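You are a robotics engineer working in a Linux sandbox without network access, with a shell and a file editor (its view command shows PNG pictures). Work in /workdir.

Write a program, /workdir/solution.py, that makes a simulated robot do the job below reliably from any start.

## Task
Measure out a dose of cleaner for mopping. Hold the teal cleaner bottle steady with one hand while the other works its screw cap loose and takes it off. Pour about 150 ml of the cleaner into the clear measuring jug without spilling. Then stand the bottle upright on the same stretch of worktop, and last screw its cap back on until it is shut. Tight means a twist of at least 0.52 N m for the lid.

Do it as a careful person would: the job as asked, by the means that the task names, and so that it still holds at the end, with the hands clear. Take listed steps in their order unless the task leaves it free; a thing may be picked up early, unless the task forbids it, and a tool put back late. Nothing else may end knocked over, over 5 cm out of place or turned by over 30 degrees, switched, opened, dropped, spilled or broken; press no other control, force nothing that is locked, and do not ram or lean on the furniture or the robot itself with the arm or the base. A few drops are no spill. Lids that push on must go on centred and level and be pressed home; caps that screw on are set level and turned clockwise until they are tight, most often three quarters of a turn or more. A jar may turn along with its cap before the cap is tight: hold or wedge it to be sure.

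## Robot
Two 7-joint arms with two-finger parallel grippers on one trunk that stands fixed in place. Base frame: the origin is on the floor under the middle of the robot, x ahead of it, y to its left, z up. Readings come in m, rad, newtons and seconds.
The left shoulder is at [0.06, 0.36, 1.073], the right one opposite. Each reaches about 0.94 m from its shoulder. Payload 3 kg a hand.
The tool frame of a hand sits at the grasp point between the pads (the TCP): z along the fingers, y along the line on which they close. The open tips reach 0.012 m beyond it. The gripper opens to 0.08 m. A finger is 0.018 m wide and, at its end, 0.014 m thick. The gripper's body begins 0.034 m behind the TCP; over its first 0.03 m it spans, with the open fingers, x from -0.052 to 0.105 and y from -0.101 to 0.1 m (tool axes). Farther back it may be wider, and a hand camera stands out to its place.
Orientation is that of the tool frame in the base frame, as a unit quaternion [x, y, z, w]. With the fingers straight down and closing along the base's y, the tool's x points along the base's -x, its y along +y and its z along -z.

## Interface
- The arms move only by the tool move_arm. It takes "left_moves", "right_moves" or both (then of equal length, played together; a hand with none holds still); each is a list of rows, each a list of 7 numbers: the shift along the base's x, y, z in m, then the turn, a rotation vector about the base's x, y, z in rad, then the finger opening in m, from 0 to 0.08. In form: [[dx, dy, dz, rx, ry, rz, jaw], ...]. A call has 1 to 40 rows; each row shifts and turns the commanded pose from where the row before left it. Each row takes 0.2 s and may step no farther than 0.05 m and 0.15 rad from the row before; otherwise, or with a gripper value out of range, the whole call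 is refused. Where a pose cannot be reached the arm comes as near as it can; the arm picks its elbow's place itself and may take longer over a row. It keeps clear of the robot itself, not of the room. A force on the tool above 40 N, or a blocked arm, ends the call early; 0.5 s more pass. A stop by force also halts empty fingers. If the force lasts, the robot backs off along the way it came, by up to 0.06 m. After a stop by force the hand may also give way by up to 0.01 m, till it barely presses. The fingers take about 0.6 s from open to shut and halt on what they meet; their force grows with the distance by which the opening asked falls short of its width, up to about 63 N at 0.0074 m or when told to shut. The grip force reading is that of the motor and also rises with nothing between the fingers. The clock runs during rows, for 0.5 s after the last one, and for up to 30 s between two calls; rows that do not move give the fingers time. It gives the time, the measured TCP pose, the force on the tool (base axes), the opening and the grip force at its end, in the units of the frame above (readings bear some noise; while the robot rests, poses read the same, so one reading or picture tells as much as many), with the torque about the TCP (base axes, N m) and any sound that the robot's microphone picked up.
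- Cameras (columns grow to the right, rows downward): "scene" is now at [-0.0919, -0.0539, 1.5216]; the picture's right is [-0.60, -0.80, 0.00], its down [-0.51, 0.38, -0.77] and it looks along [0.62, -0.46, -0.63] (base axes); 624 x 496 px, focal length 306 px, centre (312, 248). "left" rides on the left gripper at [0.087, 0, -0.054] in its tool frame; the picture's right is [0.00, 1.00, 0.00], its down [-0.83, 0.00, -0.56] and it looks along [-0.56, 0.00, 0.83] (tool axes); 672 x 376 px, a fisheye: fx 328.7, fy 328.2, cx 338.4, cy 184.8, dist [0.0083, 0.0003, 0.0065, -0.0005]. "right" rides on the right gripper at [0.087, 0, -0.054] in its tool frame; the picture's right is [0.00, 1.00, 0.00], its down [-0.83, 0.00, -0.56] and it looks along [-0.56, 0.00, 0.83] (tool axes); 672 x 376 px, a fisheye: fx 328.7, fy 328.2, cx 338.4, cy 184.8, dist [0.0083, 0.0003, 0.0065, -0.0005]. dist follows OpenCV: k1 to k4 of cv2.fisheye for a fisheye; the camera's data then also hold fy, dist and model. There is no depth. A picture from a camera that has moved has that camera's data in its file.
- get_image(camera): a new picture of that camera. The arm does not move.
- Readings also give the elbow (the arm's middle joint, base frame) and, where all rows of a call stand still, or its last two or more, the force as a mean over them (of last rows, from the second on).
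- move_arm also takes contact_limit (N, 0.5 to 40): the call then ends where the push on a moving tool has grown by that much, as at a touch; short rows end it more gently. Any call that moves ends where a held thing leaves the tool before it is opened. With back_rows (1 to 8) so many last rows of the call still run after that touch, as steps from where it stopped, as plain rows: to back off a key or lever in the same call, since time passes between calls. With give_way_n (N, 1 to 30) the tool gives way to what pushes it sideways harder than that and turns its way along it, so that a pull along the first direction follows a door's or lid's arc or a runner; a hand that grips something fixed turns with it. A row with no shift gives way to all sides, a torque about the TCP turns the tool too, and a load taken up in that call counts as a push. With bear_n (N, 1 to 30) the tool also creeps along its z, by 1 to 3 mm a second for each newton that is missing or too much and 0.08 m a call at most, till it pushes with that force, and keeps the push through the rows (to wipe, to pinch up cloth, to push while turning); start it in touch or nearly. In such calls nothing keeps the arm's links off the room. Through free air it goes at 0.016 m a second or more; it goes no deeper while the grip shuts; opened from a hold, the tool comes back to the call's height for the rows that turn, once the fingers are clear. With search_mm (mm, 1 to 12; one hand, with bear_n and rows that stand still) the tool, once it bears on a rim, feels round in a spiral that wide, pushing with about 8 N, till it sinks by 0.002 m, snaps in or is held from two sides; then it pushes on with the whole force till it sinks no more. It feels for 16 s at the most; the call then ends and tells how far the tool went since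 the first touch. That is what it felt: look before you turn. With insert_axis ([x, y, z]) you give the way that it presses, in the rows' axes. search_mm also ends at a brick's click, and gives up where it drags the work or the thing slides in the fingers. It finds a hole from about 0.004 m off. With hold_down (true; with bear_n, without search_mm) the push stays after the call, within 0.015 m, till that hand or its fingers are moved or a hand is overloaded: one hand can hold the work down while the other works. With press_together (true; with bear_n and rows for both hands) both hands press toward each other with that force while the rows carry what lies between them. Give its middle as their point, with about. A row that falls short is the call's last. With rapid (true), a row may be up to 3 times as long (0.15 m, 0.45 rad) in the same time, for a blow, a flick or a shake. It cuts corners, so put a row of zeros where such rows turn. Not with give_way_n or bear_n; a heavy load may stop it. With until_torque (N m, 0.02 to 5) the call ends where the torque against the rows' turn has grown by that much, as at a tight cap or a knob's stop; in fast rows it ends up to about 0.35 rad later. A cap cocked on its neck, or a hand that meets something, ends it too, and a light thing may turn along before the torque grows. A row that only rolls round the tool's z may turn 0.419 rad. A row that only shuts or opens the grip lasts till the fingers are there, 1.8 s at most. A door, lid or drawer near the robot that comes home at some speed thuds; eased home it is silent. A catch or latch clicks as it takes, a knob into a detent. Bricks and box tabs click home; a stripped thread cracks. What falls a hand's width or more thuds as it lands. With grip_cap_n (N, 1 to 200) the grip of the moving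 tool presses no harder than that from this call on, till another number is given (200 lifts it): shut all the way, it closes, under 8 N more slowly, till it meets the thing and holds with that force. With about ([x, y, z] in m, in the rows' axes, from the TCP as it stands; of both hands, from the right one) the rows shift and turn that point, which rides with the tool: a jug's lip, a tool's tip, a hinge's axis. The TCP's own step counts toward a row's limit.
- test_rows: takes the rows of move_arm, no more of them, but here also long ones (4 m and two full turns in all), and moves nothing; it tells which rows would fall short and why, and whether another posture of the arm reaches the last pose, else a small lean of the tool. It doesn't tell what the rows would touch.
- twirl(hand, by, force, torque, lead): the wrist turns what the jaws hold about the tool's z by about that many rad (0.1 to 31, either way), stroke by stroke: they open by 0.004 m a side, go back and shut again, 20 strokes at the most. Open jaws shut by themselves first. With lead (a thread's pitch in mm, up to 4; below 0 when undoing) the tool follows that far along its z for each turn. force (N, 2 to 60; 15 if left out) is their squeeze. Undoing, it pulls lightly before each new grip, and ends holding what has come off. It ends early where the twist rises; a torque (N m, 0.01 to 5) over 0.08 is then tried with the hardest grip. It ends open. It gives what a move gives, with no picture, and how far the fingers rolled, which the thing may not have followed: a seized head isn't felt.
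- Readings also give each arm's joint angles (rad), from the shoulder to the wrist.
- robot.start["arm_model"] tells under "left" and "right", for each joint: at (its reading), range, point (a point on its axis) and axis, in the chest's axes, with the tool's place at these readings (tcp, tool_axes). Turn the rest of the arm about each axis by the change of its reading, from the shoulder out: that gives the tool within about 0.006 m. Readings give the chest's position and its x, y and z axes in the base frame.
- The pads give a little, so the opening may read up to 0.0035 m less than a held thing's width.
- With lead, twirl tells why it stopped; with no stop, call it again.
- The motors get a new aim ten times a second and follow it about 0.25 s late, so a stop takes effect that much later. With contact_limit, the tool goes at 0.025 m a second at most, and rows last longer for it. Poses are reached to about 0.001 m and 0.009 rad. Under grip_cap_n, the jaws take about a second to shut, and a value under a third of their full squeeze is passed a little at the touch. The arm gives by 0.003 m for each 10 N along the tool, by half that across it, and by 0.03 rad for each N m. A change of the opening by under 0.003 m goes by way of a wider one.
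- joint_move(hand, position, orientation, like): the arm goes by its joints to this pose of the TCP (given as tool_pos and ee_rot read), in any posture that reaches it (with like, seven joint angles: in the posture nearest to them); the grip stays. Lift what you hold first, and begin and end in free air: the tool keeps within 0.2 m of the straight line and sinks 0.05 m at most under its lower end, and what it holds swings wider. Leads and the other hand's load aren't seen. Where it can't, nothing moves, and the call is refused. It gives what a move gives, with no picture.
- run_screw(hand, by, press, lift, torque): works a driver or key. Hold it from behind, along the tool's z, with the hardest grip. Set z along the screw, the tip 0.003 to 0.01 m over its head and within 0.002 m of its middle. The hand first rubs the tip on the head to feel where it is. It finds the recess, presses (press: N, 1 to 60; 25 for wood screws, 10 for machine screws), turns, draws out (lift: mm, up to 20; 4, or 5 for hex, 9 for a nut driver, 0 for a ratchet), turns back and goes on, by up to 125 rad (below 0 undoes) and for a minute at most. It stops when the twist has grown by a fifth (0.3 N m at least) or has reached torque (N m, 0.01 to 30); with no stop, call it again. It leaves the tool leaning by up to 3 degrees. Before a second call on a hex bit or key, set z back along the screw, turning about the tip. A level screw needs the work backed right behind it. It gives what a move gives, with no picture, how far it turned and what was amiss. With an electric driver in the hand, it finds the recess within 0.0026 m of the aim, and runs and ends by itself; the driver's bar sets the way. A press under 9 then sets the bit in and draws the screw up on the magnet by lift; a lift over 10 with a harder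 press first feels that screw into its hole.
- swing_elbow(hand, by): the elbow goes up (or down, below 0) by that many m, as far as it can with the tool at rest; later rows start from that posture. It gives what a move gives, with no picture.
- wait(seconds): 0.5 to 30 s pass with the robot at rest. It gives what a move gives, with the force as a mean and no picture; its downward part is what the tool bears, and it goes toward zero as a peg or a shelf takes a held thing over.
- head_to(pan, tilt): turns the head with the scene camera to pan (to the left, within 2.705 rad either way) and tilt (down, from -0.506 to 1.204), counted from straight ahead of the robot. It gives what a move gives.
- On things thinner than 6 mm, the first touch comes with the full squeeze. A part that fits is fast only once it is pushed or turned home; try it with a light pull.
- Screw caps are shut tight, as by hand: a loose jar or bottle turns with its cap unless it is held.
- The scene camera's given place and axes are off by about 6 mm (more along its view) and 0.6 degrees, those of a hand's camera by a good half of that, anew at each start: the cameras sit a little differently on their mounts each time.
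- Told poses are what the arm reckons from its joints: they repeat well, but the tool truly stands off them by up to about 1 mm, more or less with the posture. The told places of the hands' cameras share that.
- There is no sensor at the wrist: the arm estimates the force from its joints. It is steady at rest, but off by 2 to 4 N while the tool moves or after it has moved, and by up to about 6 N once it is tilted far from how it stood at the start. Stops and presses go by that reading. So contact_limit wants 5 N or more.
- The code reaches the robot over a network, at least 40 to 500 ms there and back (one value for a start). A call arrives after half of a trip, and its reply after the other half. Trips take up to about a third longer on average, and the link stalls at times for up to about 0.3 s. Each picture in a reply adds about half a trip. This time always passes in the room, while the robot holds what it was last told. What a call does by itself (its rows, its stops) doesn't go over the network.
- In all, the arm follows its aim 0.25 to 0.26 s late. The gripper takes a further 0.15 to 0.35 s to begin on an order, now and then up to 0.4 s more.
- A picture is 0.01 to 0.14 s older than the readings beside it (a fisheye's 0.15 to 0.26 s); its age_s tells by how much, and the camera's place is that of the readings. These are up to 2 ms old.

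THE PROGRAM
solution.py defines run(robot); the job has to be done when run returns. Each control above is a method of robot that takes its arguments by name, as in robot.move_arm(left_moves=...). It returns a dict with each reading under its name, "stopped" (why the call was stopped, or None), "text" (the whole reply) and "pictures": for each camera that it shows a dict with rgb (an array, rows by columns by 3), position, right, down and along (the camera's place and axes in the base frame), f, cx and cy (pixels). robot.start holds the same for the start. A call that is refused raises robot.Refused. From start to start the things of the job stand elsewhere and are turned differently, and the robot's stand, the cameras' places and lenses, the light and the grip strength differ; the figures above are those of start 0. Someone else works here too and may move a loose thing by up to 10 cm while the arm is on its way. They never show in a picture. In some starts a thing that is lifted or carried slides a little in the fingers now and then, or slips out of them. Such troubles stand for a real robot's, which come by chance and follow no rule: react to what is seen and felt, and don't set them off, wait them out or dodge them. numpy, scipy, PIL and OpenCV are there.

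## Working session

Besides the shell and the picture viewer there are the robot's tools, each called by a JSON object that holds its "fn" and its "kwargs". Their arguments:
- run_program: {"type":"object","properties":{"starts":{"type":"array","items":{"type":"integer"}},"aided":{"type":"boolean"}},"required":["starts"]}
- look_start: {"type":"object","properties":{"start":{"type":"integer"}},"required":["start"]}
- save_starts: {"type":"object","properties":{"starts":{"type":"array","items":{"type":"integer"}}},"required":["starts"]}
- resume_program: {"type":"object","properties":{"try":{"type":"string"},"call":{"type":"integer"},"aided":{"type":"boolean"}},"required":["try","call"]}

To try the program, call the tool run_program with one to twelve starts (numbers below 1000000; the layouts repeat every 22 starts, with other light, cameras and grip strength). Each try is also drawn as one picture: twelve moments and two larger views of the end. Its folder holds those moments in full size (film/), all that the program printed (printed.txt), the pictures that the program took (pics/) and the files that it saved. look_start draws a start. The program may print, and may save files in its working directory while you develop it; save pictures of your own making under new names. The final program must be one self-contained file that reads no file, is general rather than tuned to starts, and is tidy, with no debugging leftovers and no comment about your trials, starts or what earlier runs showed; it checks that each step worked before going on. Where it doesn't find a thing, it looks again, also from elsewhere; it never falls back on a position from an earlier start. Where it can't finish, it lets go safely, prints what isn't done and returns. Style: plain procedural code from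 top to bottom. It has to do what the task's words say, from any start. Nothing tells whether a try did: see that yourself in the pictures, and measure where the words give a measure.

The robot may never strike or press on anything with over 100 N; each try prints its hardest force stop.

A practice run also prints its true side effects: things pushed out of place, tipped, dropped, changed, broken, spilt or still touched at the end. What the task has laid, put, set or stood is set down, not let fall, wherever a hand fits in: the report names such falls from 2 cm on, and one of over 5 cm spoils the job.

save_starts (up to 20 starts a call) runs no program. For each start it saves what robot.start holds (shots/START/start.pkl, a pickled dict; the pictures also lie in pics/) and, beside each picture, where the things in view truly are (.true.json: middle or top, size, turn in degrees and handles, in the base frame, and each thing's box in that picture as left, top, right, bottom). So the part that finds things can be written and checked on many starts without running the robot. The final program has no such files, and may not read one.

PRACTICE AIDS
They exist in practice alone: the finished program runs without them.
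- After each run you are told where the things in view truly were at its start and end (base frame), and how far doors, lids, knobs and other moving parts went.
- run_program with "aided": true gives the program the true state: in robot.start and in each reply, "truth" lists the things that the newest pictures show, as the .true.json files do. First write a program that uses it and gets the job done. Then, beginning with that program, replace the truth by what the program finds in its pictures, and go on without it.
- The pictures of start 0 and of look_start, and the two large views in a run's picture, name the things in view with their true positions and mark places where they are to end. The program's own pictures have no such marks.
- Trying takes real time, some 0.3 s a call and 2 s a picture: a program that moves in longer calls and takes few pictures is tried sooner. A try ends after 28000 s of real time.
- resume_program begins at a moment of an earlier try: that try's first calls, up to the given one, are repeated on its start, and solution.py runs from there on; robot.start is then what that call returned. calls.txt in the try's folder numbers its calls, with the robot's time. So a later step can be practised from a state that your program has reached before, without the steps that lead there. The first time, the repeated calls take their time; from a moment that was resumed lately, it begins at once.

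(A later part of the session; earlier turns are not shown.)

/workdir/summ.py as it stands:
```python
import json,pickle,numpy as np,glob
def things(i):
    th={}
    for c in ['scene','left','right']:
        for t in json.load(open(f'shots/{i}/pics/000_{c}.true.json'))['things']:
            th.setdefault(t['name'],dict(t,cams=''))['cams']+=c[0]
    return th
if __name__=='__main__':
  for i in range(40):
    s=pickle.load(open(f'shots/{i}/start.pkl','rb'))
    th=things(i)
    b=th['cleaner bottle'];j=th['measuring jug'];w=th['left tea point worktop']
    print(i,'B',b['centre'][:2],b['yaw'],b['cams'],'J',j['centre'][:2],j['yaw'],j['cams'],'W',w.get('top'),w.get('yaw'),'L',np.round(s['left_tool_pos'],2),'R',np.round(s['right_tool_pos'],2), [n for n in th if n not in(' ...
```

View /workdir/m0.png

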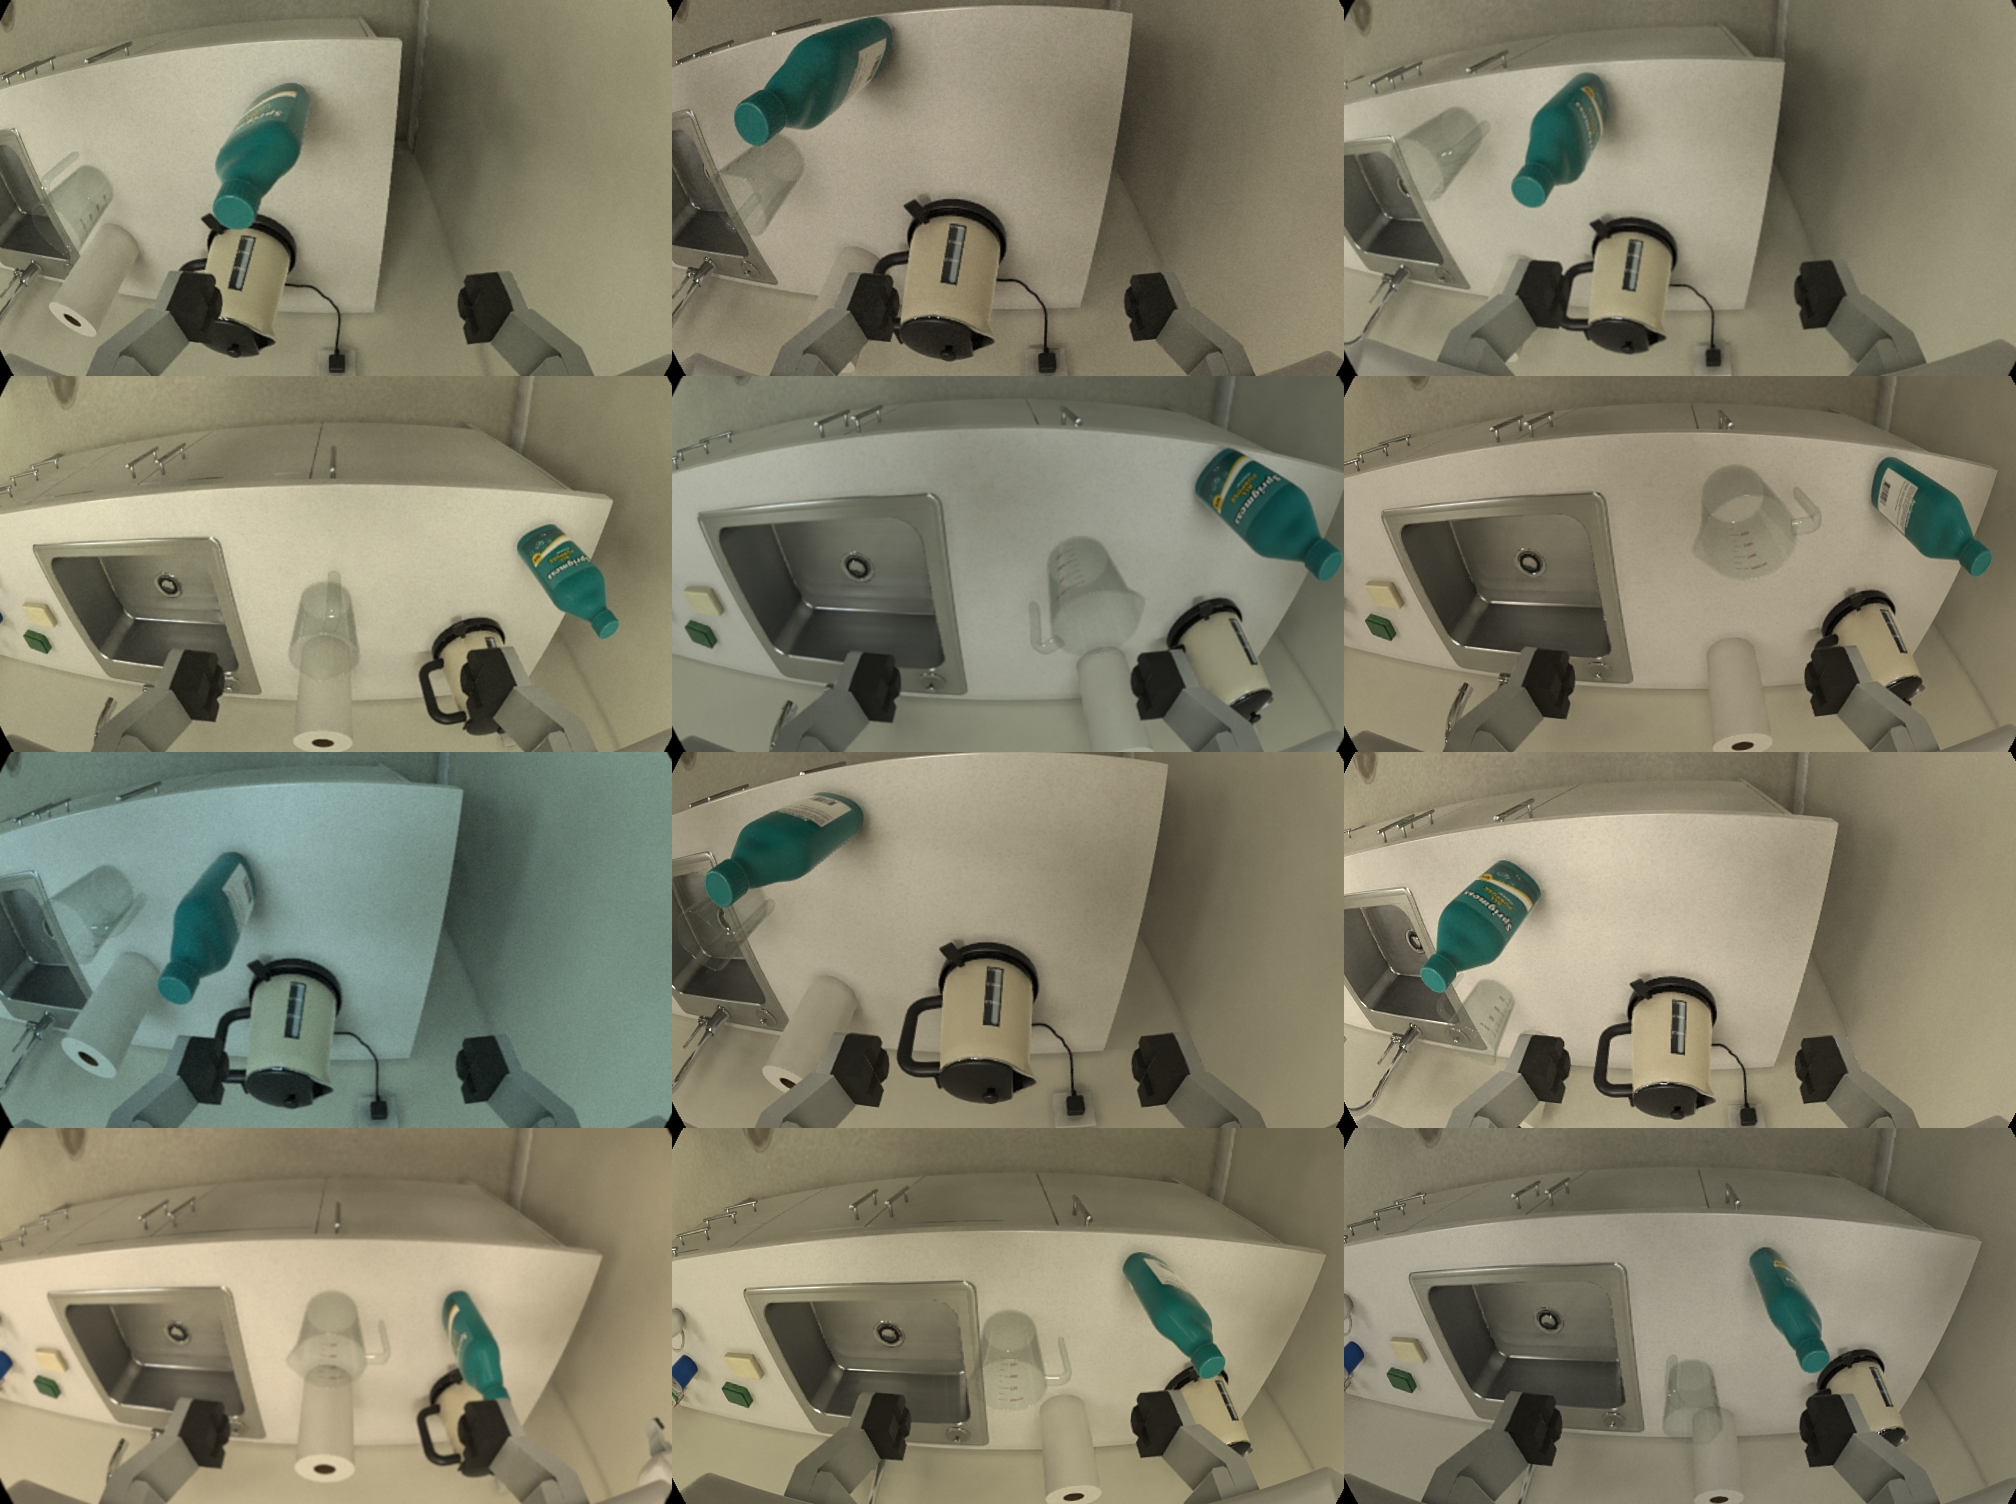

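```bash
mkdir -p /workdir/dev; cd /workdir; cat > dev/base.py <<'E'
import numpy as np, cv2, pickle, json
from scipy.spatial.transform import Rotation as Rot
UP=np.array([0,0,1.0])
def project(pic,P):
    d=np.asarray(P,float)-pic['position']
    x,y,z=d@pic['right'],d@pic['down'],d@pic['along']
    if pic.get('model')=='fisheye':
        r=np.hypot(x,y)+1e-12; t=np.arctan2(r,z); k=pic['dist']
        s=t*(1+k[0]*t**2+k[1]*t**4+k[2]*t**6+k[3]*t**8)/r
        return np.stack([pic['cx']+pic['f']*x*s,pic['cy']+pic['fy']*y*s],-1)
    z=np.maximum(z,1e-6)
    return np.stack([pic['cx']+pic['f']*x/z,pic['cy']+pic['f']*y/z],-1)
def rays(pic,uv):
    uv=np.asarray(uv,float)
    x=(uv[...,0]-pic['cx'])/pic['f']; y=(uv[...,1]-pic['cy'])/pic.get('fy',pic['f'])
    z=np.ones_like(x)
    if pic.get('model')=='fisheye':
        td=np.hypot(x,y)+1e-12; t=td.copy(); k=pic['dist']
        for _ in range(6): t=td/(1+k[0]*t**2+k[1]*t**4+k[2]*t**6+k[3]*t**8)
        x,y,z=x*np.sin(t)/td,y*np.sin(t)/td,np.cos(t)
    d=x[...,None]*pic['right']+y[...,None]*pic['down']+z[...,None]*pic['along']
    return d/np.linalg.norm(d,axis=-1,keepdims=True)
def on_plane(pic,uv,z):
    d=rays(pic,uv); return pic['position']+d*((z-pic['position'][2])/d[...,2])[...,None]
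def fk(m,q):
    q=np.atleast_2d(q); n=len(q)
    R=np.tile(np.eye(3),(n,1,1)); t=np.zeros((n,3)); P=[];A=[]
    for i in range(7):
        a=np.array(m['axis'][i]);a=a/np.linalg.norm(a);p=np.array(m['point'][i])
        P.append(R@p+t);A.append(R@a)
        Ri=Rot.from_rotvec(np.outer(q[:,i]-m['at'][i],a)).as_matrix()
        t=t+np.einsum('nij,nj->ni',R,p-Ri@p); R=R@Ri
    c=np.array([0,0,1.073])
    return R@np.array(m['tcp'])+t+c, R@np.array(m['tool_axes']).T, np.stack(P,1)+c, np.stack(A,1)
def ik(m,pos,rot,q,it=40):
    q=np.array(np.atleast_2d(q),float); rg=np.array(m['range']); mid=rg.mean(1); half=(rg[:,1]-rg[:,0])/2
    for k in range(it):
        p,R,P,A=fk(m,q)
        e=np.concatenate([pos-p,0.3*Rot.from_matrix(rot@R.transpose(0,2,1)).as_rotvec()],1)
        J=np.concatenate([np.cross(A,p[:,None]-P),0.3*A],2).transpose(0,2,1)
        Ji=J.transpose(0,2,1)@np.linalg.inv(J@J.transpose(0,2,1)+4e-4*np.eye(6))
        z=-0.15*((q-mid)/half)**5*(k<it-6)
        dq=np.einsum('nij,nj->ni',Ji,e-np.einsum('nij,nj->ni',J,z))+z
        dq*=np.minimum(1,0.4/(np.abs(dq).max(1,keepdims=True)+1e-9))
        q=np.clip(q+dq,rg[:,0],rg[:,1])
    return q,np.linalg.norm(e,axis=1),(half-np.abs(q-mid)).min(1)
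def grip_rot(az,pitch,cam_up=True):
    """tool z at azimuth az, pitched down; camera on the upper/far side"""
    z=np.array([np.cos(az)*np.cos(pitch),np.sin(az)*np.cos(pitch),-np.sin(pitch)])
    y=np.array([np.sin(az),-np.cos(az),0.0])*(1 if cam_up else -1)
    return np.stack([np.cross(y,z),y,z],1)
E
cat > dev/t1.py <<'E'
import sys; sys.path.insert(0,'dev'); sys.path.insert(0,'.')
from base import *
from summ import things
np.set_printoptions(precision=2,suppress=True,linewidth=160)
s=pickle.load(open('shots/13/start.pkl','rb'))
rng=np.random.default_rng(0)
for hand in ['right','left']:
    m=s['arm_model'][hand]; rg=np.array(m['range'])
    for az in [-20,7,30,50]:
      for pitch in [0,25]:
        q0=rng.uniform(rg[:,0],rg[:,1],(60,7))
        R=grip_rot(np.radians(az),np.radians(pitch))
        q,e,mg=ik(m,np.array([0.62,0.15,1.02]),R,q0,80)
        p,_,P,_=fk(m,q)
        ok=np.where((e<1e-3)&(P[:,3,2]>1.05))[0]
        ok=ok[np.argsort(-mg[ok])]
        seen=[]
        for i in ok:
            if all(np.abs(q[i]-x).max()>0.8 for x in seen):
                seen.append(q[i]); print(hand,az,pitch,q[i],round(mg[i],2),P[i,3],P[i,5])
# roll & kettle & walls
for i in [5,13,16]:
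    s=pickle.load(open(f'shots/{i}/start.pkl','rb'))
    print(i,things(i)['left tea point worktop'])
def tri(obs):
    A=np.zeros((3,3));b=np.zeros(3)
    for pic,uv in obs:
        d=rays(pic,uv);M=np.eye(3)-np.outer(d,d);A+=M;b+=M@pic['position']
    return np.linalg.solve(A,b)
s=pickle.load(open(f'shots/13/start.pkl','rb'));p=s['pictures']
np.set_printoptions(precision=3)
print('roll',tri([(p['left'],(88,1059-752)),(p['right'],(324,1468-1128)),(p['scene'],(974-624,161))]))
print('wall',on_plane(p['left'],(445,20),0.0),on_plane(p['left'],(440,5),0.0))
E
python3 dev/t1.py
```

```text
right -20 0 [ 1.08  0.73 -0.12  1.53 -1.66  1.34 -0.87] 1.0 [ 0.2  -0.13  1.25] [0.4  0.16 1.08]
right -20 0 [ 1.63  0.97 -0.92  1.55 -1.14  0.94 -0.93] 0.76 [ 0.11 -0.07  1.21] [0.4  0.15 1.07]
right -20 0 [-1.45 -1.05  2.1   1.56 -1.01  0.86 -0.97] 0.68 [ 0.09 -0.06  1.19] [0.4  0.15 1.07]
right -20 0 [-2.59 -0.81 -2.55  1.55 -2.04  1.64 -0.94] 0.27 [ 0.27 -0.18  1.24] [0.4  0.15 1.07]
right -20 25 [ 0.86  0.62  0.09  1.52 -1.38  1.14 -1.11] 1.1 [ 0.22 -0.17  1.28] [0.43 0.13 1.14]
right -20 25 [-1.4  -1.04  1.97  1.61 -0.3   0.64 -1.54] 0.69 [ 0.09 -0.06  1.2 ] [0.41 0.13 1.11]
right -20 25 [ 1.76  1.09 -1.22  1.61 -0.2   0.63 -1.6 ] 0.64 [ 0.08 -0.06  1.19] [0.41 0.13 1.11]
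right -20 25 [-2.67 -0.72 -2.51  1.52 -1.65  1.35 -1.1 ] 0.19 [ 0.27 -0.2   1.27] [0.43 0.13 1.14]
right 7 0 [ 1.61  0.78 -0.91  1.75 -1.93  0.64 -0.4 ] 0.94 [ 0.12 -0.1   1.26] [0.42 0.09 1.1 ]
right 7 0 [ 0.88  0.54  0.    1.81 -2.21  1.03 -0.61] 0.65 [ 0.21 -0.18  1.3 ] [0.42 0.07 1.09]
right 7 0 [-1.34 -1.1   1.87  1.72 -1.71  0.35 -0.3 ] 0.63 [ 0.07 -0.06  1.2 ] [0.42 0.1  1.1 ]
right 7 0 [-2.66 -0.58 -2.68  1.83 -2.34  1.17 -0.72] 0.19 [ 0.25 -0.22  1.3 ] [0.42 0.07 1.09]
right 7 0 [-1.5  -1.38  2.1   1.41  1.76 -0.53 -3.58] 0.05 [ 0.11 -0.04  1.09] [0.41 0.16 0.94]
right 7 0 [ 1.63  1.35 -1.01  1.41  1.71 -0.55 -3.56] 0.03 [ 0.11 -0.04  1.1 ] [0.41 0.16 0.94]
right 7 25 [ 0.95  0.49 -0.18  1.73 -1.68  0.55 -1.04] 1.13 [ 0.2  -0.19  1.31] [0.46 0.05 1.15]
right 7 25 [ 0.15  0.63  0.81  1.76 -1.98  0.92 -1.15] 0.88 [ 0.28 -0.27  1.29] [0.46 0.05 1.14]
right 7 25 [-1.48 -0.84  2.    1.78 -1.    0.09 -1.24] 0.67 [ 0.11 -0.1   1.26] [0.46 0.05 1.13]
right 7 25 [-1.33 -1.15  1.93  1.84  0.6   0.01 -2.52] 0.58 [ 0.06 -0.05  1.18] [0.41 0.07 1.04]
right 7 25 [ 1.81  1.1  -1.21  1.87  0.38 -0.01 -2.34] 0.56 [ 0.07 -0.05  1.19] [0.42 0.06 1.05]
right 7 25 [-2.7  -0.52 -2.7   1.74 -1.85  0.76 -1.09] 0.16 [ 0.25 -0.23  1.31] [0.46 0.05 1.14]
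right 7 25 [-1.73 -1.04  2.38  1.12  2.53 -0.53  1.52] 0.04 [ 0.16 -0.07  1.18] [0.43 0.21 1.11]
right 7 25 [ 1.38  1.   -0.66  1.14  2.36 -0.56  1.62] 0.02 [ 0.17 -0.07  1.19] [0.42 0.21 1.1 ]
right 7 25 [ 1.57  1.37 -1.56  1.16 -2.25 -0.57  0.55] 0.0 [ 0.14 -0.05  1.13] [0.46 0.18 1.18]
right 30 0 [ 1.56  0.71 -0.89  1.82 -2.72  0.64  0.2 ] 0.15 [ 0.13 -0.11  1.28] [0.43 0.06 1.11]
right 30 0 [-1.39 -0.94  2.    1.78 -2.72  0.54  0.48] 0.14 [ 0.09 -0.07  1.23] [0.42 0.08 1.1 ]
right 30 0 [ 0.5   0.5   0.31  1.88 -2.81  0.85 -0.37] 0.05 [ 0.24 -0.23  1.31] [0.46 0.02 1.1 ]
right 30 0 [-2.72 -0.51 -2.75  1.88 -2.82  0.86 -0.4 ] 0.04 [ 0.25 -0.24  1.31] [0.46 0.02 1.1 ]
right 30 25 [ 0.2   0.56  0.59  1.73 -2.28  0.39 -1.03] 0.59 [ 0.27 -0.27  1.3 ] [0.51 0.   1.15]
right 30 25 [-1.46 -0.94  2.1   1.6   2.44  0.1   1.54] 0.43 [ 0.1  -0.07  1.22] [0.41 0.13 1.11]
right 30 25 [ 1.64  0.91 -1.    1.58  2.49  0.07  1.44] 0.37 [ 0.11 -0.08  1.23] [0.42 0.13 1.12]
right 30 25 [-1.96 -0.6   2.58  1.56 -2.57  0.05 -0.22] 0.29 [ 0.19 -0.16  1.29] [0.5  0.06 1.19]
right 30 25 [ 1.43  0.74 -0.81  1.94 -0.04 -0.44 -2.54] 0.14 [ 0.16 -0.12  1.27] [ 0.46 -0.    1.04]
right 30 25 [-1.6  -0.86  2.08  1.91 -0.4  -0.46 -2.06] 0.12 [ 0.14 -0.1   1.25] [ 0.48 -0.02  1.07]
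right 30 25 [ 2.81 -1.14 -1.77  1.84 -2.44  0.83 -1.57] 0.05 [ 0.36 -0.38  1.19] [ 0.5  -0.02  1.11]
right 30 25 [-2.82 -0.53 -2.71  1.71 -2.28  0.34 -0.96] 0.05 [ 0.26 -0.26  1.31] [0.51 0.   1.15]
right 50 0 [-0.22  0.86  1.07  1.82  2.86  0.63 -0.51] 0.0 [ 0.33 -0.35  1.25] [ 0.52 -0.04  1.1 ]
right 50 25 [ 1.5   0.67 -0.84  1.73  2.36  0.4   1.15] 0.5 [ 0.14 -0.13  1.29] [0.45 0.07 1.14]
right 50 25 [-1.5  -0.8   2.09  1.76  2.36  0.5   1.31] 0.5 [ 0.11 -0.1   1.26] [0.44 0.07 1.13]
right 50 25 [-0.32  1.1   1.24  1.7  -2.37  0.33 -1.75] 0.49 [ 0.36 -0.38  1.19] [ 0.56 -0.05  1.09]
right 50 25 [ 2.75 -1.3  -1.76  1.75 -2.36  0.46 -1.96] 0.11 [ 0.38 -0.4   1.14] [ 0.55 -0.06  1.08]
right 50 25 [ 0.68  0.6  -0.06  1.89 -0.47 -0.53 -2.8 ] 0.05 [ 0.25 -0.21  1.29] [ 0.5  -0.04  1.03]
right 50 25 [-2.72 -0.61 -2.83  1.93 -0.22 -0.49 -3.19] 0.03 [ 0.27 -0.24  1.29] [ 0.47 -0.02  1.03]
left -20 25 [ 1.95 -1.02 -1.6   2.36 -2.55  0.66 -1.47] 0.32 [0.24 0.58 1.24] [0.48 0.3  1.12]
left -20 25 [-1.19  0.99  1.54  2.36 -2.55  0.65 -1.44] 0.31 [0.24 0.58 1.24] [0.48 0.29 1.12]
left -20 25 [-1.26 -0.78  1.64  2.32  2.6   0.51  1.22] 0.26 [0.07 0.12 1.29] [0.43 0.13 1.13]
left -20 25 [ 1.88  0.75 -1.49  2.31  2.61  0.5   1.19] 0.25 [0.07 0.13 1.3 ] [0.43 0.13 1.14]
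left 7 0 [ 1.87  0.72 -1.4   2.34 -2.28  0.65  0.07] 0.59 [0.07 0.13 1.3 ] [0.42 0.12 1.11]
left 7 0 [ 0.26  0.14  0.27  2.43 -2.42  1.13 -0.4 ] 0.45 [0.17 0.31 1.38] [0.41 0.16 1.1 ]
left 7 0 [ 2.35 -0.48 -1.82  2.47 -2.58  1.37 -0.67] 0.28 [0.23 0.42 1.34] [0.41 0.18 1.09]
left 7 25 [ 1.11  0.08 -0.71  2.3  -2.09  0.52 -0.7 ] 0.74 [0.15 0.3  1.38] [0.46 0.19 1.17]
left 7 25 [ 0.3   0.06  0.11  2.31 -2.09  0.56 -0.74] 0.73 [0.15 0.32 1.38] [0.45 0.19 1.17]
left 7 25 [-0.73  0.14  1.16  2.32 -2.1   0.66 -0.81] 0.71 [0.17 0.35 1.38] [0.45 0.19 1.16]
left 7 25 [ 2.13 -0.45 -1.64  2.36 -2.17  0.89 -0.97] 0.68 [0.2  0.44 1.36] [0.45 0.2  1.15]
left 7 25 [-1.33 -1.    1.78  2.09  2.6  -0.01  1.68] 0.27 [0.07 0.07 1.23] [0.44 0.04 1.1 ]
left 7 25 [ 1.82  1.   -1.36  2.09  2.6  -0.01  1.68] 0.26 [0.07 0.07 1.23] [0.44 0.04 1.1 ]
left 7 25 [-1.35 -0.87  1.74  2.51  0.06 -0.4  -2.19] 0.17 [0.08 0.1  1.27] [0.4  0.2  1.06]
left 7 25 [ 1.81  0.93 -1.46  2.5  -0.15 -0.4  -1.99] 0.17 [0.08 0.09 1.26] [0.41 0.21 1.08]
left 7 25 [-1.18 -1.61  1.65  2.28  2.09  0.45 -3.63] 0.02 [0.02 0.04 1.06] [0.41 0.08 1.04]
left 30 0 [-1.33 -0.73  1.85  2.25 -1.55  0.77 -0.5 ] 0.79 [0.08 0.12 1.29] [0.42 0.08 1.1 ]
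left 30 0 [ 1.6   0.45 -1.01  2.26 -1.71  1.04 -0.52] 0.78 [0.13 0.18 1.34] [0.42 0.08 1.1 ]
left 30 0 [ 0.83  0.26 -0.19  2.27 -1.88  1.31 -0.57] 0.77 [0.18 0.25 1.36] [0.42 0.09 1.09]
left 30 0 [-0.11  0.35  0.8   2.29 -2.03  1.54 -0.65] 0.75 [0.23 0.32 1.35] [0.41 0.09 1.09]
left 30 0 [ 1.95  1.43 -1.54  2.33 -0.79  0.19 -0.86] 0.3 [0.02 0.04 1.12] [0.41 0.1  1.08]
left 30 0 [ 2.58 -0.76 -1.84  2.33 -2.33  1.88 -0.85] 0.29 [0.3  0.42 1.29] [0.41 0.1  1.08]
left 30 0 [-1.19 -1.51  1.61  2.36 -0.53  0.13 -1.05] 0.22 [0.02 0.04 1.09] [0.4  0.11 1.06]
left 30 0 [-1.45 -1.53  1.8   1.77  2.72 -0.51  2.06] 0.02 [0.1  0.04 1.07] [ 0.48 -0.02  0.98]
left 30 0 [ 1.69  1.53 -1.34  1.77  2.7  -0.51  2.07] 0.01 [0.1  0.04 1.07] [ 0.48 -0.02  0.98]
left 30 25 [ 0.32  0.13  0.23  2.24 -1.61  0.94 -0.88] 0.8 [0.17 0.3  1.38] [0.44 0.13 1.16]
left 30 25 [-0.51  0.27  1.12  2.25 -1.72  1.13 -0.9 ] 0.79 [0.2  0.35 1.37] [0.44 0.13 1.16]
left 30 25 [-1.35 -0.47  1.78  2.26 -1.29  0.54 -0.94] 0.78 [0.1  0.19 1.35] [0.44 0.13 1.15]
left 30 25 [-1.22 -1.05  1.64  2.38 -0.14  0.14 -1.7 ] 0.66 [0.04 0.07 1.23] [0.41 0.13 1.1 ]
left 30 25 [ 1.93  1.15 -1.46  2.37  0.28  0.15 -2.02] 0.57 [0.03 0.06 1.19] [0.4  0.12 1.07]
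left 30 25 [ 2.37 -0.72 -1.64  2.27 -1.97  1.52 -0.99] 0.49 [0.27 0.45 1.31] [0.44 0.13 1.15]
left 30 25 [-1.59 -0.97  2.02  1.74  2.64 -0.56  1.76] 0.02 [0.14 0.08 1.22] [ 0.49 -0.02  1.09]
left 50 0 [ 0.86  0.41 -0.16  2.05 -1.52  1.53 -0.69] 0.99 [0.2  0.22 1.33] [0.44 0.03 1.09]
left 50 0 [-0.06  0.58  0.87  2.06 -1.83  1.92 -0.73] 0.98 [0.28 0.31 1.31] [0.44 0.03 1.09]
left 50 0 [ 1.6   0.67 -1.02  2.07 -1.2   1.15 -0.76] 0.97 [0.12 0.13 1.29] [0.44 0.03 1.08]
left 50 0 [-1.39 -0.88  1.92  2.09 -1.    0.97 -0.85] 0.85 [0.09 0.09 1.25] [0.44 0.03 1.08]
left 50 0 [ 2.77 -0.98 -1.86  2.1  -2.22  2.27 -0.89] 0.09 [0.34 0.38 1.23] [0.43 0.04 1.08]
left 50 0 [-2.79 -0.43 -2.74  2.05 -1.66  1.71 -0.69] 0.07 [0.24 0.26 1.33] [0.44 0.03 1.09]
left 50 25 [-0.38  0.53  1.16  2.05 -1.6   1.62 -0.85] 0.98 [0.26 0.36 1.33] [0.46 0.07 1.16]
left 50 25 [ 0.34  0.27  0.31  2.06 -1.34  1.29 -0.87] 0.98 [0.2  0.28 1.36] [0.46 0.07 1.16]
left 50 25 [ 1.69  0.56 -1.2   2.11 -0.85  0.85 -1.08] 0.93 [0.11 0.16 1.32] [0.45 0.07 1.15]
left 50 25 [-1.37 -0.71  1.83  2.13 -0.68  0.76 -1.18] 0.91 [0.09 0.13 1.3 ] [0.45 0.07 1.14]
left 50 25 [ 2.6  -0.91 -1.69  2.07 -1.87  1.95 -0.89] 0.26 [0.32 0.42 1.26] [0.46 0.07 1.16]
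left 50 25 [-2.84 -0.27 -2.79  2.06 -1.35  1.3  -0.87] 0.03 [0.2  0.29 1.36] [0.46 0.07 1.16]
5 {'name': 'left tea point worktop', 'top': [0.838, 0.122, 0.91], 'size': [0.747, 0.596], 'yaw': -90.0, 'cams': 'slr'}
13 {'name': 'left tea point worktop', 'top': [0.838, 0.122, 0.91], 'size': [0.747, 0.596], 'yaw': -90.0, 'cams': 'slr'}
16 {'name': 'left tea point worktop', 'top': [0.838, 0.122, 0.91], 'size': [0.747, 0.596], 'yaw': -90.0, 'cams': 'slr'}
roll [ 0.865 -0.089  1.144]
wall [0.58  0.762 0.   ] [0.518 0.736 0.   ]
```

```bash
cd /workdir; cat > dev/mv.py <<'E'
class Ctl:
    def __init__(s,robot):
        s.r=robot; s.last=robot.start; s.jaw={h:(0.08 if robot.start[h+'_finger_gap']>0.078 else 0.0) for h in('left','right')}
    def upd(s,r):
        s.last=r; return r
    def pose(s,h):
        return np.array(s.last[h+'_tool_pos']),Rot.from_quat(s.last[h+'_ee_rot']).as_matrix()
    def say(s,tag,h):
        r=s.last
        print(tag,'t',r['t'],h,np.round(r[h+'_tool_pos'],4),'F',r[h+'_wrist_force'],'T',r[h+'_torque'],'gap',r[h+'_finger_gap'],r[h+'_gripper_force'],'q',np.round(r[h+'_joint angles'],2),'stop',r['stopped'])
    def rows(s,h,rows,**k):
        for i in range(0,len(rows),40):
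            s.upd(s.r.move_arm(**{h+'_moves':[list(map(float,x)) for x in rows[i:i+40]]},**k))
            if s.last['stopped']: break
        return s.last
    def go(s,h,p,R=None,jaw=None,step=0.04,turn=0.12,**k):
        p0,R0=s.pose(h)
        if jaw is not None: s.jaw[h]=jaw
        d=np.array(p)-p0; w=Rot.from_matrix(R@R0.T).as_rotvec() if R is not None else np.zeros(3)
        n=int(max(1,np.ceil(np.linalg.norm(d)/step),np.ceil(np.linalg.norm(w)/turn)))
        return s.rows(h,[[*d/n,*w/n,s.jaw[h]]]*n,**k)
    def rel(s,h,d=(0,0,0),w=(0,0,0),n=1,jaw=None,**k):
        if jaw is not None: s.jaw[h]=jaw
        return s.rows(h,[[*np.array(d)/n,*np.array(w)/n,s.jaw[h]]]*n,**k)
    def jm(s,h,p,R,like=None):
        k={} if like is None else {'like':[float(x) for x in like]}
        return s.upd(s.r.joint_move(hand=h,position=[float(x) for x in p],orientation=[float(x) for x in Rot.from_matrix(R).as_quat()],**k))
    def pic(s,cam,name=None):
        r=s.r.get_image(camera=cam); p=r['pictures'][cam]
        if name: pickle.dump(dict(p,truth=r.get('truth'),read={k:v for k,v in s.last.items() if k not in('pictures','arm_model')}),open(name+'.pkl','wb'))
        return p
def down_rot(az):
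    """fingers down, camera on side az"""
    x=np.array([np.cos(az),np.sin(az),0]); z=-UP
    return np.stack([x,np.cross(z,x),z],1)
def look_pose(target,az,dep,dist,up=True):
    """tool pose whose camera looks along azimuth az, dep below level, at target from dist"""
    R=grip_rot(az,dep-np.radians(34)*(1 if up else -1),up)
    d=np.array([np.cos(az)*np.cos(dep),np.sin(az)*np.cos(dep),-np.sin(dep)])
    return np.array(target)-dist*d-R@np.array([0.087,0,-0.054]),R
E
cat > dev/e1.py <<'E'
def run(robot):
    c=Ctl(robot); m=robot.start['arm_model']
    print([k for k in robot.start]); print([a for a in dir(robot) if not a.startswith('_')])
    th={t['name']:t for t in robot.start['truth']}
    b=np.array(th['cleaner bottle']['centre']); j=np.array(th['measuring jug']['centre'])
    az=np.radians(th['cleaner bottle']['yaw']-180)
    # right camera: side views
    for n,(tg,a,dep,dist) in enumerate([(j,0.0,25,0.27),(j,0.9,25,0.27),(b,0.15,15,0.33),(b,0.8,15,0.33)]):
        p,R=look_pose(tg,a,np.radians(dep),dist,False)
        try:
            if n==0: c.go('left',[0.45,0.5,1.33])
            c.go('right',p,R); c.say('view','right'); print(p); print(c.last['text'] if n==0 else '', list(c.last['pictures']))
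            c.pic('right',f'v{n}')
        except robot.Refused as e: print('refused',e)
    c.go('right',[0.45,-0.25,1.3],down_rot(np.pi)); c.say('back','right')
    R=grip_rot(az,0.0); g=np.array([b[0],b[1],1.02])-0.022*R[:,2]
    rg=np.array(m['left']['range']); q0=np.array(c.last['left_joint angles'])+np.random.default_rng(0).normal(0,1,(60,7))
    q,e,mg=ik(m['left'],g-0.12*R[:,2],R,np.clip(q0,rg[:,0],rg[:,1]),80)
    P=fk(m['left'],q)[2]; sc=np.where(e<1e-3,mg+3*P[:,3,2],-9); i=sc.argmax(); print(q[i],mg[i])
    c.jm('left',g-0.14*R[:,2]+[0,0,0.08],R,q[i]); c.say('pre','left'); print(c.last['text'])
    c.pic('left','v4')
    c.go('left',g-0.14*R[:,2],R); c.say('pre2','left')
    c.pic('left','v5'); c.pic('scene','v6')
    c.go('left',g,R,contact_limit=8); c.say('in','left')
    c.pic('left','v7')
    c.rel('left',jaw=0.0); c.say('shut','left')
    c.upd(robot.wait(seconds=1)); c.say('wait','left')
    c.rel('left',(0,0,0.015),n=3); c.say('lift','left')
    c.upd(robot.wait(seconds=1)); c.say('wait','left')
    c.pic('left','v8')
    c.rel('left',(0.66-b[0],0.04-b[1],0),n=8); c.say('carry','left')
    c.upd(robot.wait(seconds=1)); c.say('wait','left')
    c.rel('left',(0,0,-0.015),n=5); c.say('down','left')
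    c.upd(robot.wait(seconds=1)); c.say('wait','left')
    c.go('right',[0.66,0.04,1.2],down_rot(np.pi)); c.say('over','right')
    c.pic('right','v9'); c.pic('scene','v10')
    print(c.last.get('truth'))
E
cat dev/base.py dev/mv.py dev/e1.py > solution.py
```

```text
(no output)
```

{"fn": "run_program", "kwargs": {"starts": [4], "aided": true}}

```text
start 4: the program ran to its end; ended at 43 s after 29 calls; force stops 0; side effects: floor cleaner is still touched; picture: runs/003_start4/film.png
truly, at the start (base frame, m): cleaner bottle middle [0.698, 0.168, 1.034], turned 95.0 degrees; measuring jug middle [0.701, -0.156, 0.982], turned 175.0 degrees; left tea point worktop top [0.888, 0.122, 0.91], turned -90.0 degrees; lid middle [0.698, 0.168, 1.149], turned 95.0 degrees
truly, at the end (base frame, m): cleaner bottle middle [0.661, 0.04, 1.034], turned 95.0 degrees; measuring jug middle [0.701, -0.156, 0.982], turned 175.0 degrees; left tea point worktop top [0.888, 0.122, 0.91], turned -90.0 degrees; lid middle [0.661, 0.04, 1.15], turned 95.0 degrees; kettle switch middle [0.871, 0.185, 0.948], turned to 0.0 degrees (shut 0.0, open 14.0); kitchen roll middle [0.949, -0.098, 1.025], turned 180.0 degrees; kettle middle [0.968, 0.209, 1.024], turned -90.0 degrees; kettle lid middle [0.969, 0.237, 1.125], turned to -0.0 degrees (shut 0.0, open 82.0); kettle base middle [0.968, 0.24, 0.921], turned -90.0 degrees
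truly, parts that move: kettle switch turns from 0 (shut) to 14 (open) degrees: 0 at the start, 0 to 0 on the way, 0 at the end; kettle lid turns from 0 (shut) to 82 (open) degrees: -0 at the start, -0 to -0 on the way, -0 at the end
 stop None
lift t 30.6 left [0.6961 0.1914 1.0337] F [1.6, 1.3, -13.5] T [-0.12, -0.09, -0.41] gap 0.0586 68.0 q [-0.12  0.51  0.07  1.84  1.57  1.52  0.8 ] stop None
wait t 32.2 left [0.6963 0.1915 1.0339] F [2.0, 1.9, -13.2] T [-0.13, -0.1, -0.5] gap 0.0586 68.5 q [-0.12  0.51  0.07  1.84  1.57  1.52  0.79] stop None
carry t 34.6 left [0.6591 0.0629 1.034 ] F [1.4, 2.1, -11.3] T [0.07, -0.05, -0.33] gap 0.0586 68.4 q [0.01 0.44 0.19 1.95 1.72 1.32 0.73] stop None
wait t 36.3 left [0.6588 0.0627 1.0341] F [1.1, 2.0, -11.1] T [0.1, -0.04, -0.29] gap 0.0586 68.6 q [0.01 0.44 0.19 1.95 1.72 1.32 0.73] stop None
down t 37.9 left [0.6589 0.0629 1.0195] F [1.1, 1.4, -10.0] T [0.16, -0.03, -0.28] gap 0.0586 68.2 q [0.01 0.47 0.19 1.95 1.72 1.33 0.71] stop None
wait t 39.6 left [0.6589 0.0629 1.0195] F [1.5, 0.4, -8.3] T [0.08, -0.06, -0.34] gap 0.0586 67.8 q [0.01 0.47 0.19 1.95 1.72 1.33 0.71] stop None
over t 42.4 right [0.6601 0.0406 1.1994] F [-0.8, 0.5, -1.3] T [0.01, -0.2, -0.04] gap 0.08 0.0 q [ 0.46  0.74  0.3   0.66 -0.2   1.76  0.64] stop None
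[{'name': 'cleaner bottle', 'centre': [0.661, 0.04, 1.034], 'size': [0.1, 0.062, 0.248], 'yaw': 95.0, 'tilt': 0, 'foot_top_z': [0.91, 1.158]}, {'name': 'measuring jug', 'centre': [0.701, -0.156, 0.982], 'size': [0.173, 0.12, 0.145], 'yaw': 175.0, 'tilt': 0, 'foot_top_z': [0.91, 1.055], 'handles': [[0.621, -0.149, 0.99]]}, {'name': 'left tea point worktop', 'top': [0.888, 0.122, 0.91], 'size': [0.747, 0.596], 'yaw': -90.0}, {'name': 'lid', 'centre': [0.662, 0.04, 1.15], 'size': [0.04, 0.04, 0.024], 'yaw': 95.0, 'tilt': 0, 'foot_top_z': [1.138, 1.162]}, {'name': 'kettle switch', 'centre': [0.871, 0.185, 0.948], 'handles': [[0.867, 0.182, 0.952]], 'moves': 'turns', 'axis': [0.5, -0.87, 0.0], 'pivot': [0.905, 0.204, 0.948], 'now': 0.0, 'shut_open': [0.0, 14.0]}, {'name': 'kitchen roll', 'centre': [0.949, -0.098, 1.025], 'size': [0.112, 0.112, 0.23], 'yaw': 180.0, 'tilt': 0, 'foot_top_z': [0.91, 1.14]}, {'name': 'kettle', 'centre': [0.968, 0.209, 1.024], 'size': [0.219, 0.156, 0.196], 'yaw': -90.0, 'tilt': 0, 'foot_top_z': [0.926, 1.122], 'handles': [[0.968, 0.115, 1.039]]}, {'name': 'kettle lid', 'centre': [0.969, 0.237, 1.125], 'handles': [[0.968, 0.253, 1.148]], 'moves': 'turns', 'axis': [1.0, 0.0, 0.0], 'pivot': [0.968, 0.179, 1.125], 'now': -0.0, 'shut_open': [0.0, 82.0]}, {'name': 'kettle base', 'centre': [0.968, 0.24, 0.921], 'size': [0.179, 0.179, 0.023], 'yaw': -90.0, 'tilt': 0, 'foot_top_z': [0.91, 0.933]}]
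```

```bash
cd /workdir; ls -R runs/003_start4 | head -70 | tr '\n' ' '; cut -c1-260 runs/003_start4/printed.txt | grep -v '^left_\|^right_' | head -30; head -12 runs/003_start4/calls.txt | cut -c1-200
cat > dev/mont.py <<'E'
import sys,pickle,numpy as np
from PIL import Image
def load(f):
    return Image.fromarray(pickle.load(open(f,'rb'))['rgb']) if f.endswith('.pkl') else Image.open(f).convert('RGB')
cols=int(sys.argv[1]); sc=float(sys.argv[2]); ims=[load(f) for f in sys.argv[3:]]
ims=[i.resize((int(i.width*sc),int(i.height*sc)),Image.LANCZOS) for i in ims]
w=max(i.width for i in ims); rows=[ims[k:k+cols] for k in range(0,len(ims),cols)]
out=Image.new('RGB',(w*cols,sum(max(i.height for i in r) for r in rows))); y=0
for r in rows:
    for k,i in enumerate(r): out.paste(i,(k*w,y))
    y+=max(i.height for i in r)
out.save('/workdir/m0.png')
E
d=$(dirname $(find runs/003_start4 -name v0.pkl)); python3 dev/mont.py 3 0.9 $d/v{0,1,2,3,4,5,7,9,10}.pkl
```

```text
runs/003_start4: calls.txt film film.png pics printed.txt solution.py v0.pkl v1.pkl v10.pkl v2.pkl v3.pkl v4.pkl v5.pkl v6.pkl v7.pkl v8.pkl v9.pkl  runs/003_start4/film: 00_0s.png 01_7s.png 02_12s.png 03_12s.png 04_18s.png 05_19s.png 06_26s.png 07_32s.png 08_38s.png 09_38s.png 10_43s.png 11_43s.png  runs/003_start4/pics: 000_left.json 000_left.png 000_right.json 000_right.png 000_scene.json 000_scene.png 003_right.json 003_right.png 006_right.json 006_right.png 008_right.json 008_right.png 011_right.json 011_right.png 015_left.json 015_left.png 017_left.json 017_left.png 018_scene.json 018_scene.png 021_left.json 021_left.png 027_left.json 027_left.png 034_right.json 034_right.png 035_scene.json 035_scene.png ['stopped', 'text', 't', 'left_tool_pos', 'left_ee_rot', 'left_wrist_force', 'left_torque', 'left_finger_gap',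 'left_gripper_force', 'left_joint angles', 'left_elbow', 'right_tool_pos', 'right_ee_rot', 'right_wrist_force', 'right_torque', 'right_finger_gap', '
['Refused', 'start']
view t 4.2 right [ 0.5587 -0.1561  1.0942] F [-3.7, 0.1, -0.8] T [0.1, -0.4, -0.09] gap 0.08 0.1 q [ 0.13 -0.24  0.27  2.44 -0.32  0.45  0.67] stop None
[ 0.55868251 -0.156       1.09462821]
t: 4.2
right joints allow a turn about the tool's z of: [2.443, -4.538]
chest position: [0.0002, -0.0001, 1.0729]
chest axes: [[1.0, 0.0, -0.0001], [0.0, 1.0, 0.0001], [0.0001, -0.0001, 1.0]]
head pan, tilt: [0.058, 0.681] []
view t 6.7 right [ 0.6121 -0.2663  1.0956] F [-3.4, 0.9, 2.6] T [-0.3, -0.19, -0.35] gap 0.08 0.1 q [ 0.53 -0.15 -0.42  2.29  0.55  0.67 -1.18] stop None
[ 0.61253403 -0.26748112  1.09462821]
 []
view t 9.9 right [0.4827 0.1343 1.135 ] F [-4.6, 2.6, -0.6] T [-0.32, -0.35, -0.4] gap 0.08 0.0 q [ 0.3   0.09  0.66  1.98 -0.86  0.75  1.35] stop None
[0.48277558 0.13547201 1.1357331 ]
 []
view t 12.0 right [0.546  0.013  1.1358] F [-4.3, 2.4, 2.0] T [-0.29, -0.28, -0.51] gap 0.08 0.1 q [ 0.39 -0.1   0.29  2.28  0.44  0.26 -0.5 ] stop None
[0.54634882 0.0118541  1.1357331 ]
 []
back t 14.8 right [ 0.4495 -0.2514  1.2995] F [-1.7, 0.8, -1.0] T [-0.03, -0.13, -0.02] gap 0.08 0.0 q [ 0.14 -0.44  0.1   1.93  0.04  1.65  0.23] stop None
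[-0.2576289   0.55878141 -0.01289946  1.80068147  1.44632715  1.70294488
  0.77347855] 1.169098591677944
pre t 17.7 left [0.6835 0.3297 1.0999] F [-0.1, 0.3, -2.2] T [-0.09, -0.07, -0.19] gap 0.08 0.0 q [-0.26  0.44 -0.05  1.79  1.45  1.76  0.9 ] stop None
t: 17.7
chest position: [0.0, -0.0, 1.0729]
chest axes: [[1.0, 0.0, 0.0001], [0.0, 1.0, 0.0], [-0.0001, 0.0, 1.0]]
head pan, tilt: [0.058, 0.681]
pre2 t 19.0 left [0.6839 0.3281 1.0205] F [0.6, 1.4, -1.9] T [0.07, -0.05, -0.24] gap 0.08 0.0 q [-0.27  0.57 -0.04  1.78  1.44  1.74  0.77] stop None
in t 25.6 left [0.6962 0.1906 1.0195] F [0.9, 2.9, -2.9] T [-0.23, -0.03, -0.3] gap 0.08 0.1 q [-0.12  0.54  0.07  1.84  1.57  1.52  0.76] stop None
shut t 27.6 left [0.6963 0.1909 1.0195] F [1.3, 2.3, -1.2] T [-0.42, -0.02, -0.38] gap 0.0586 68.0 q [-0.12  0.54  0.07  1.84  1.56  1.52  0.77] stop None
wait t 29.2 left [0.6963 0.1908 1.0195] F [0.8, 2.6, -3.0] T [-0.2, -0.1, -0.18] gap 0.0586 67.9 q [-0.12  0.54  0.07  1.84  1.56  1.52  0.77] stop None
1 1.8 s move_arm
2 4.2 s move_arm
3 4.3 s get_image
4 6.7 s move_arm
5 6.8 s get_image
6 9.9 s move_arm
7 10.1 s get_image
8 12.0 s move_arm
9 12.1 s get_image
10 14.8 s move_arm
11 17.7 s joint_move
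12 17.9 s get_image
```

View /workdir/m0.png

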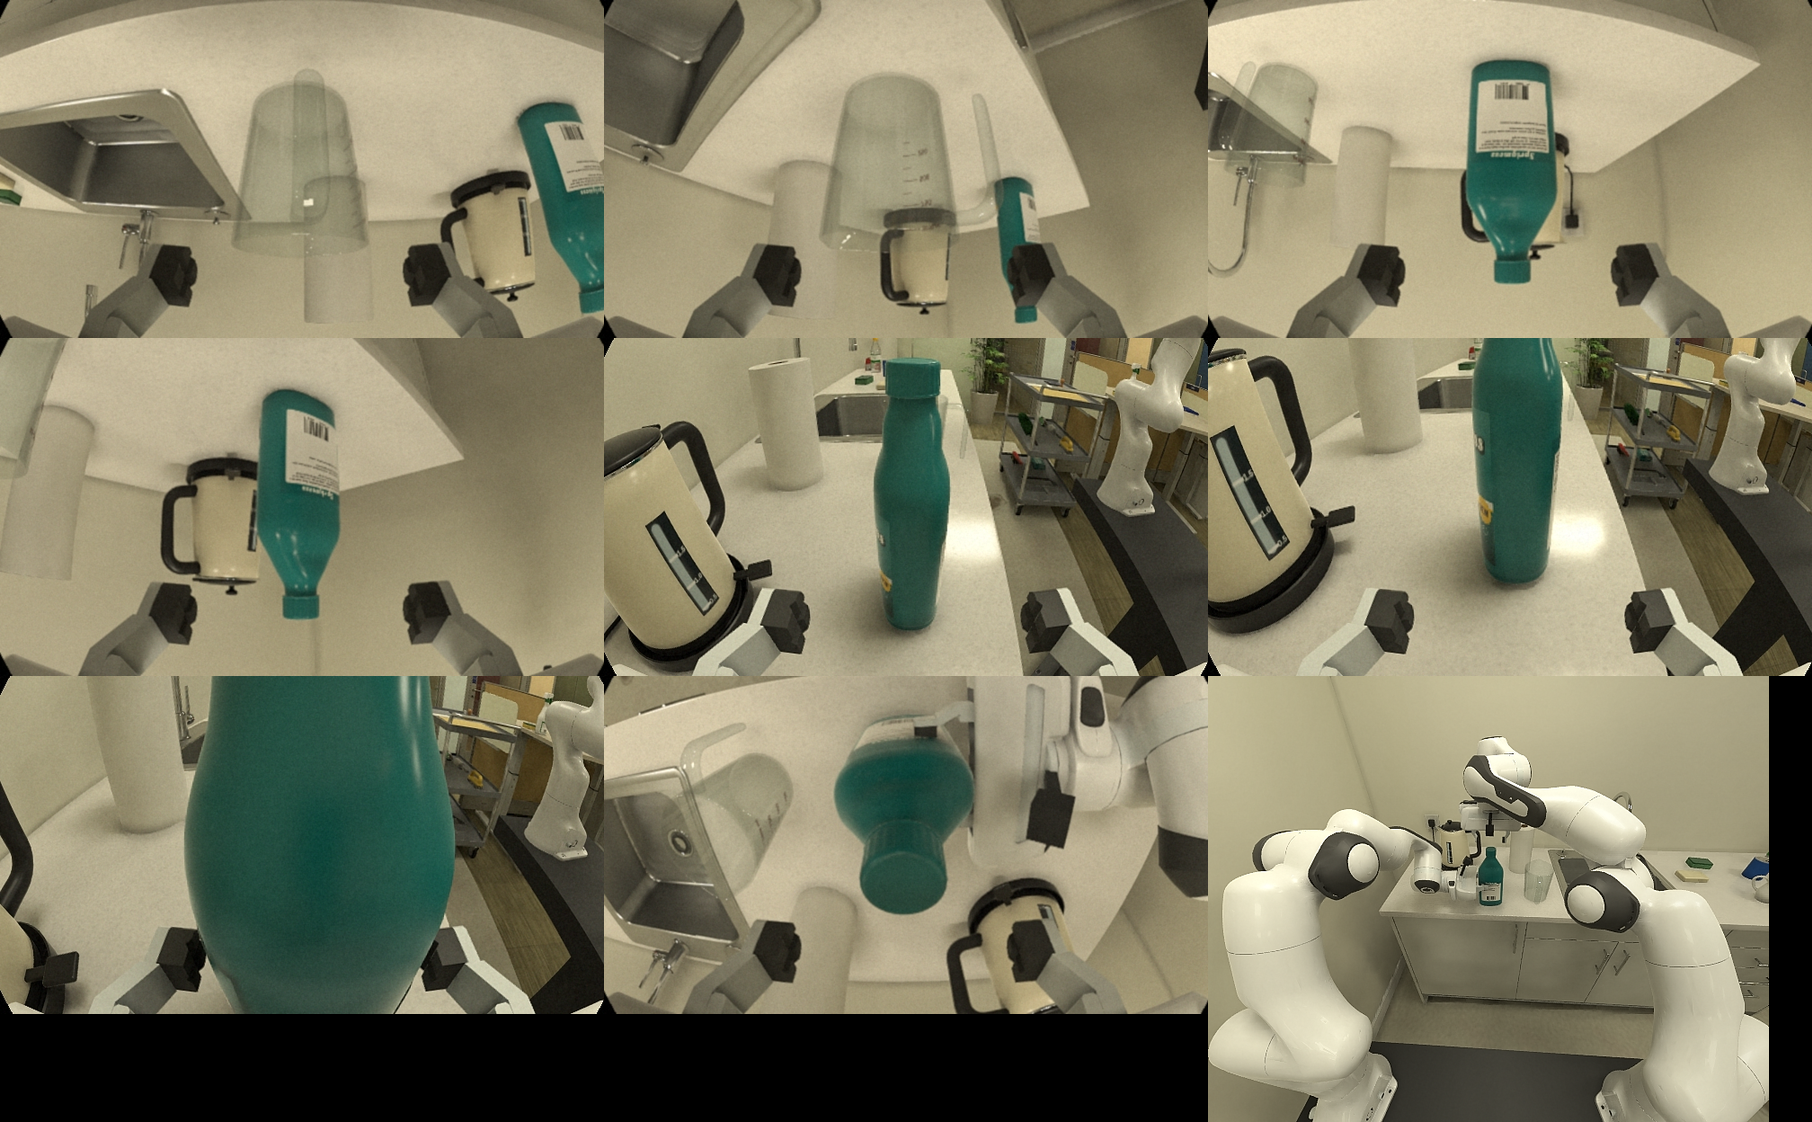

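```bash
cd /workdir; tail -3 runs/003_start4/calls.txt; cat > dev/e2.py <<'E'
def run(robot):
    c=Ctl(robot)
    def lid(cam='scene'):
        r=robot.get_image(camera=cam)
        print('   ',[(t['name'],t['centre'],t['yaw'],t['tilt']) for t in r['truth'] if t['name'] in('lid','cleaner bottle')])
    h='right'
    c.go(h,[0.6615,0.040,1.2],down_rot(np.pi)); c.rel(h,w=(0,0,-2.0),n=6); c.say('wound',h); print(c.last['text'].split('\n')[-4])
    c.pic('right','w0')
    c.go(h,[0.6615,0.040,1.153],jaw=0.06,step=0.02); c.say('down',h)
    c.pic('right','w1')
    c.rel(h,jaw=0.0); c.say('shut',h)
    c.pic('right','w2')
    for i in range(9):
        c.rel(h,d=(0,0,0.0002),w=(0,0,0.5),n=4); c.say('turn',h); print('    holder',c.last['left_wrist_force'],c.last['left_torque']); lid()
        if c.last['stopped']: break
    c.rel(h,d=(0,0,0.004),n=2,contact_limit=10); c.say('pull',h); lid()
    print(c.last['text'])
E
cat dev/base.py dev/mv.py dev/e2.py > solution.py
```

```text
27 42.4 s move_arm
28 42.6 s get_image
29 42.8 s get_image
```

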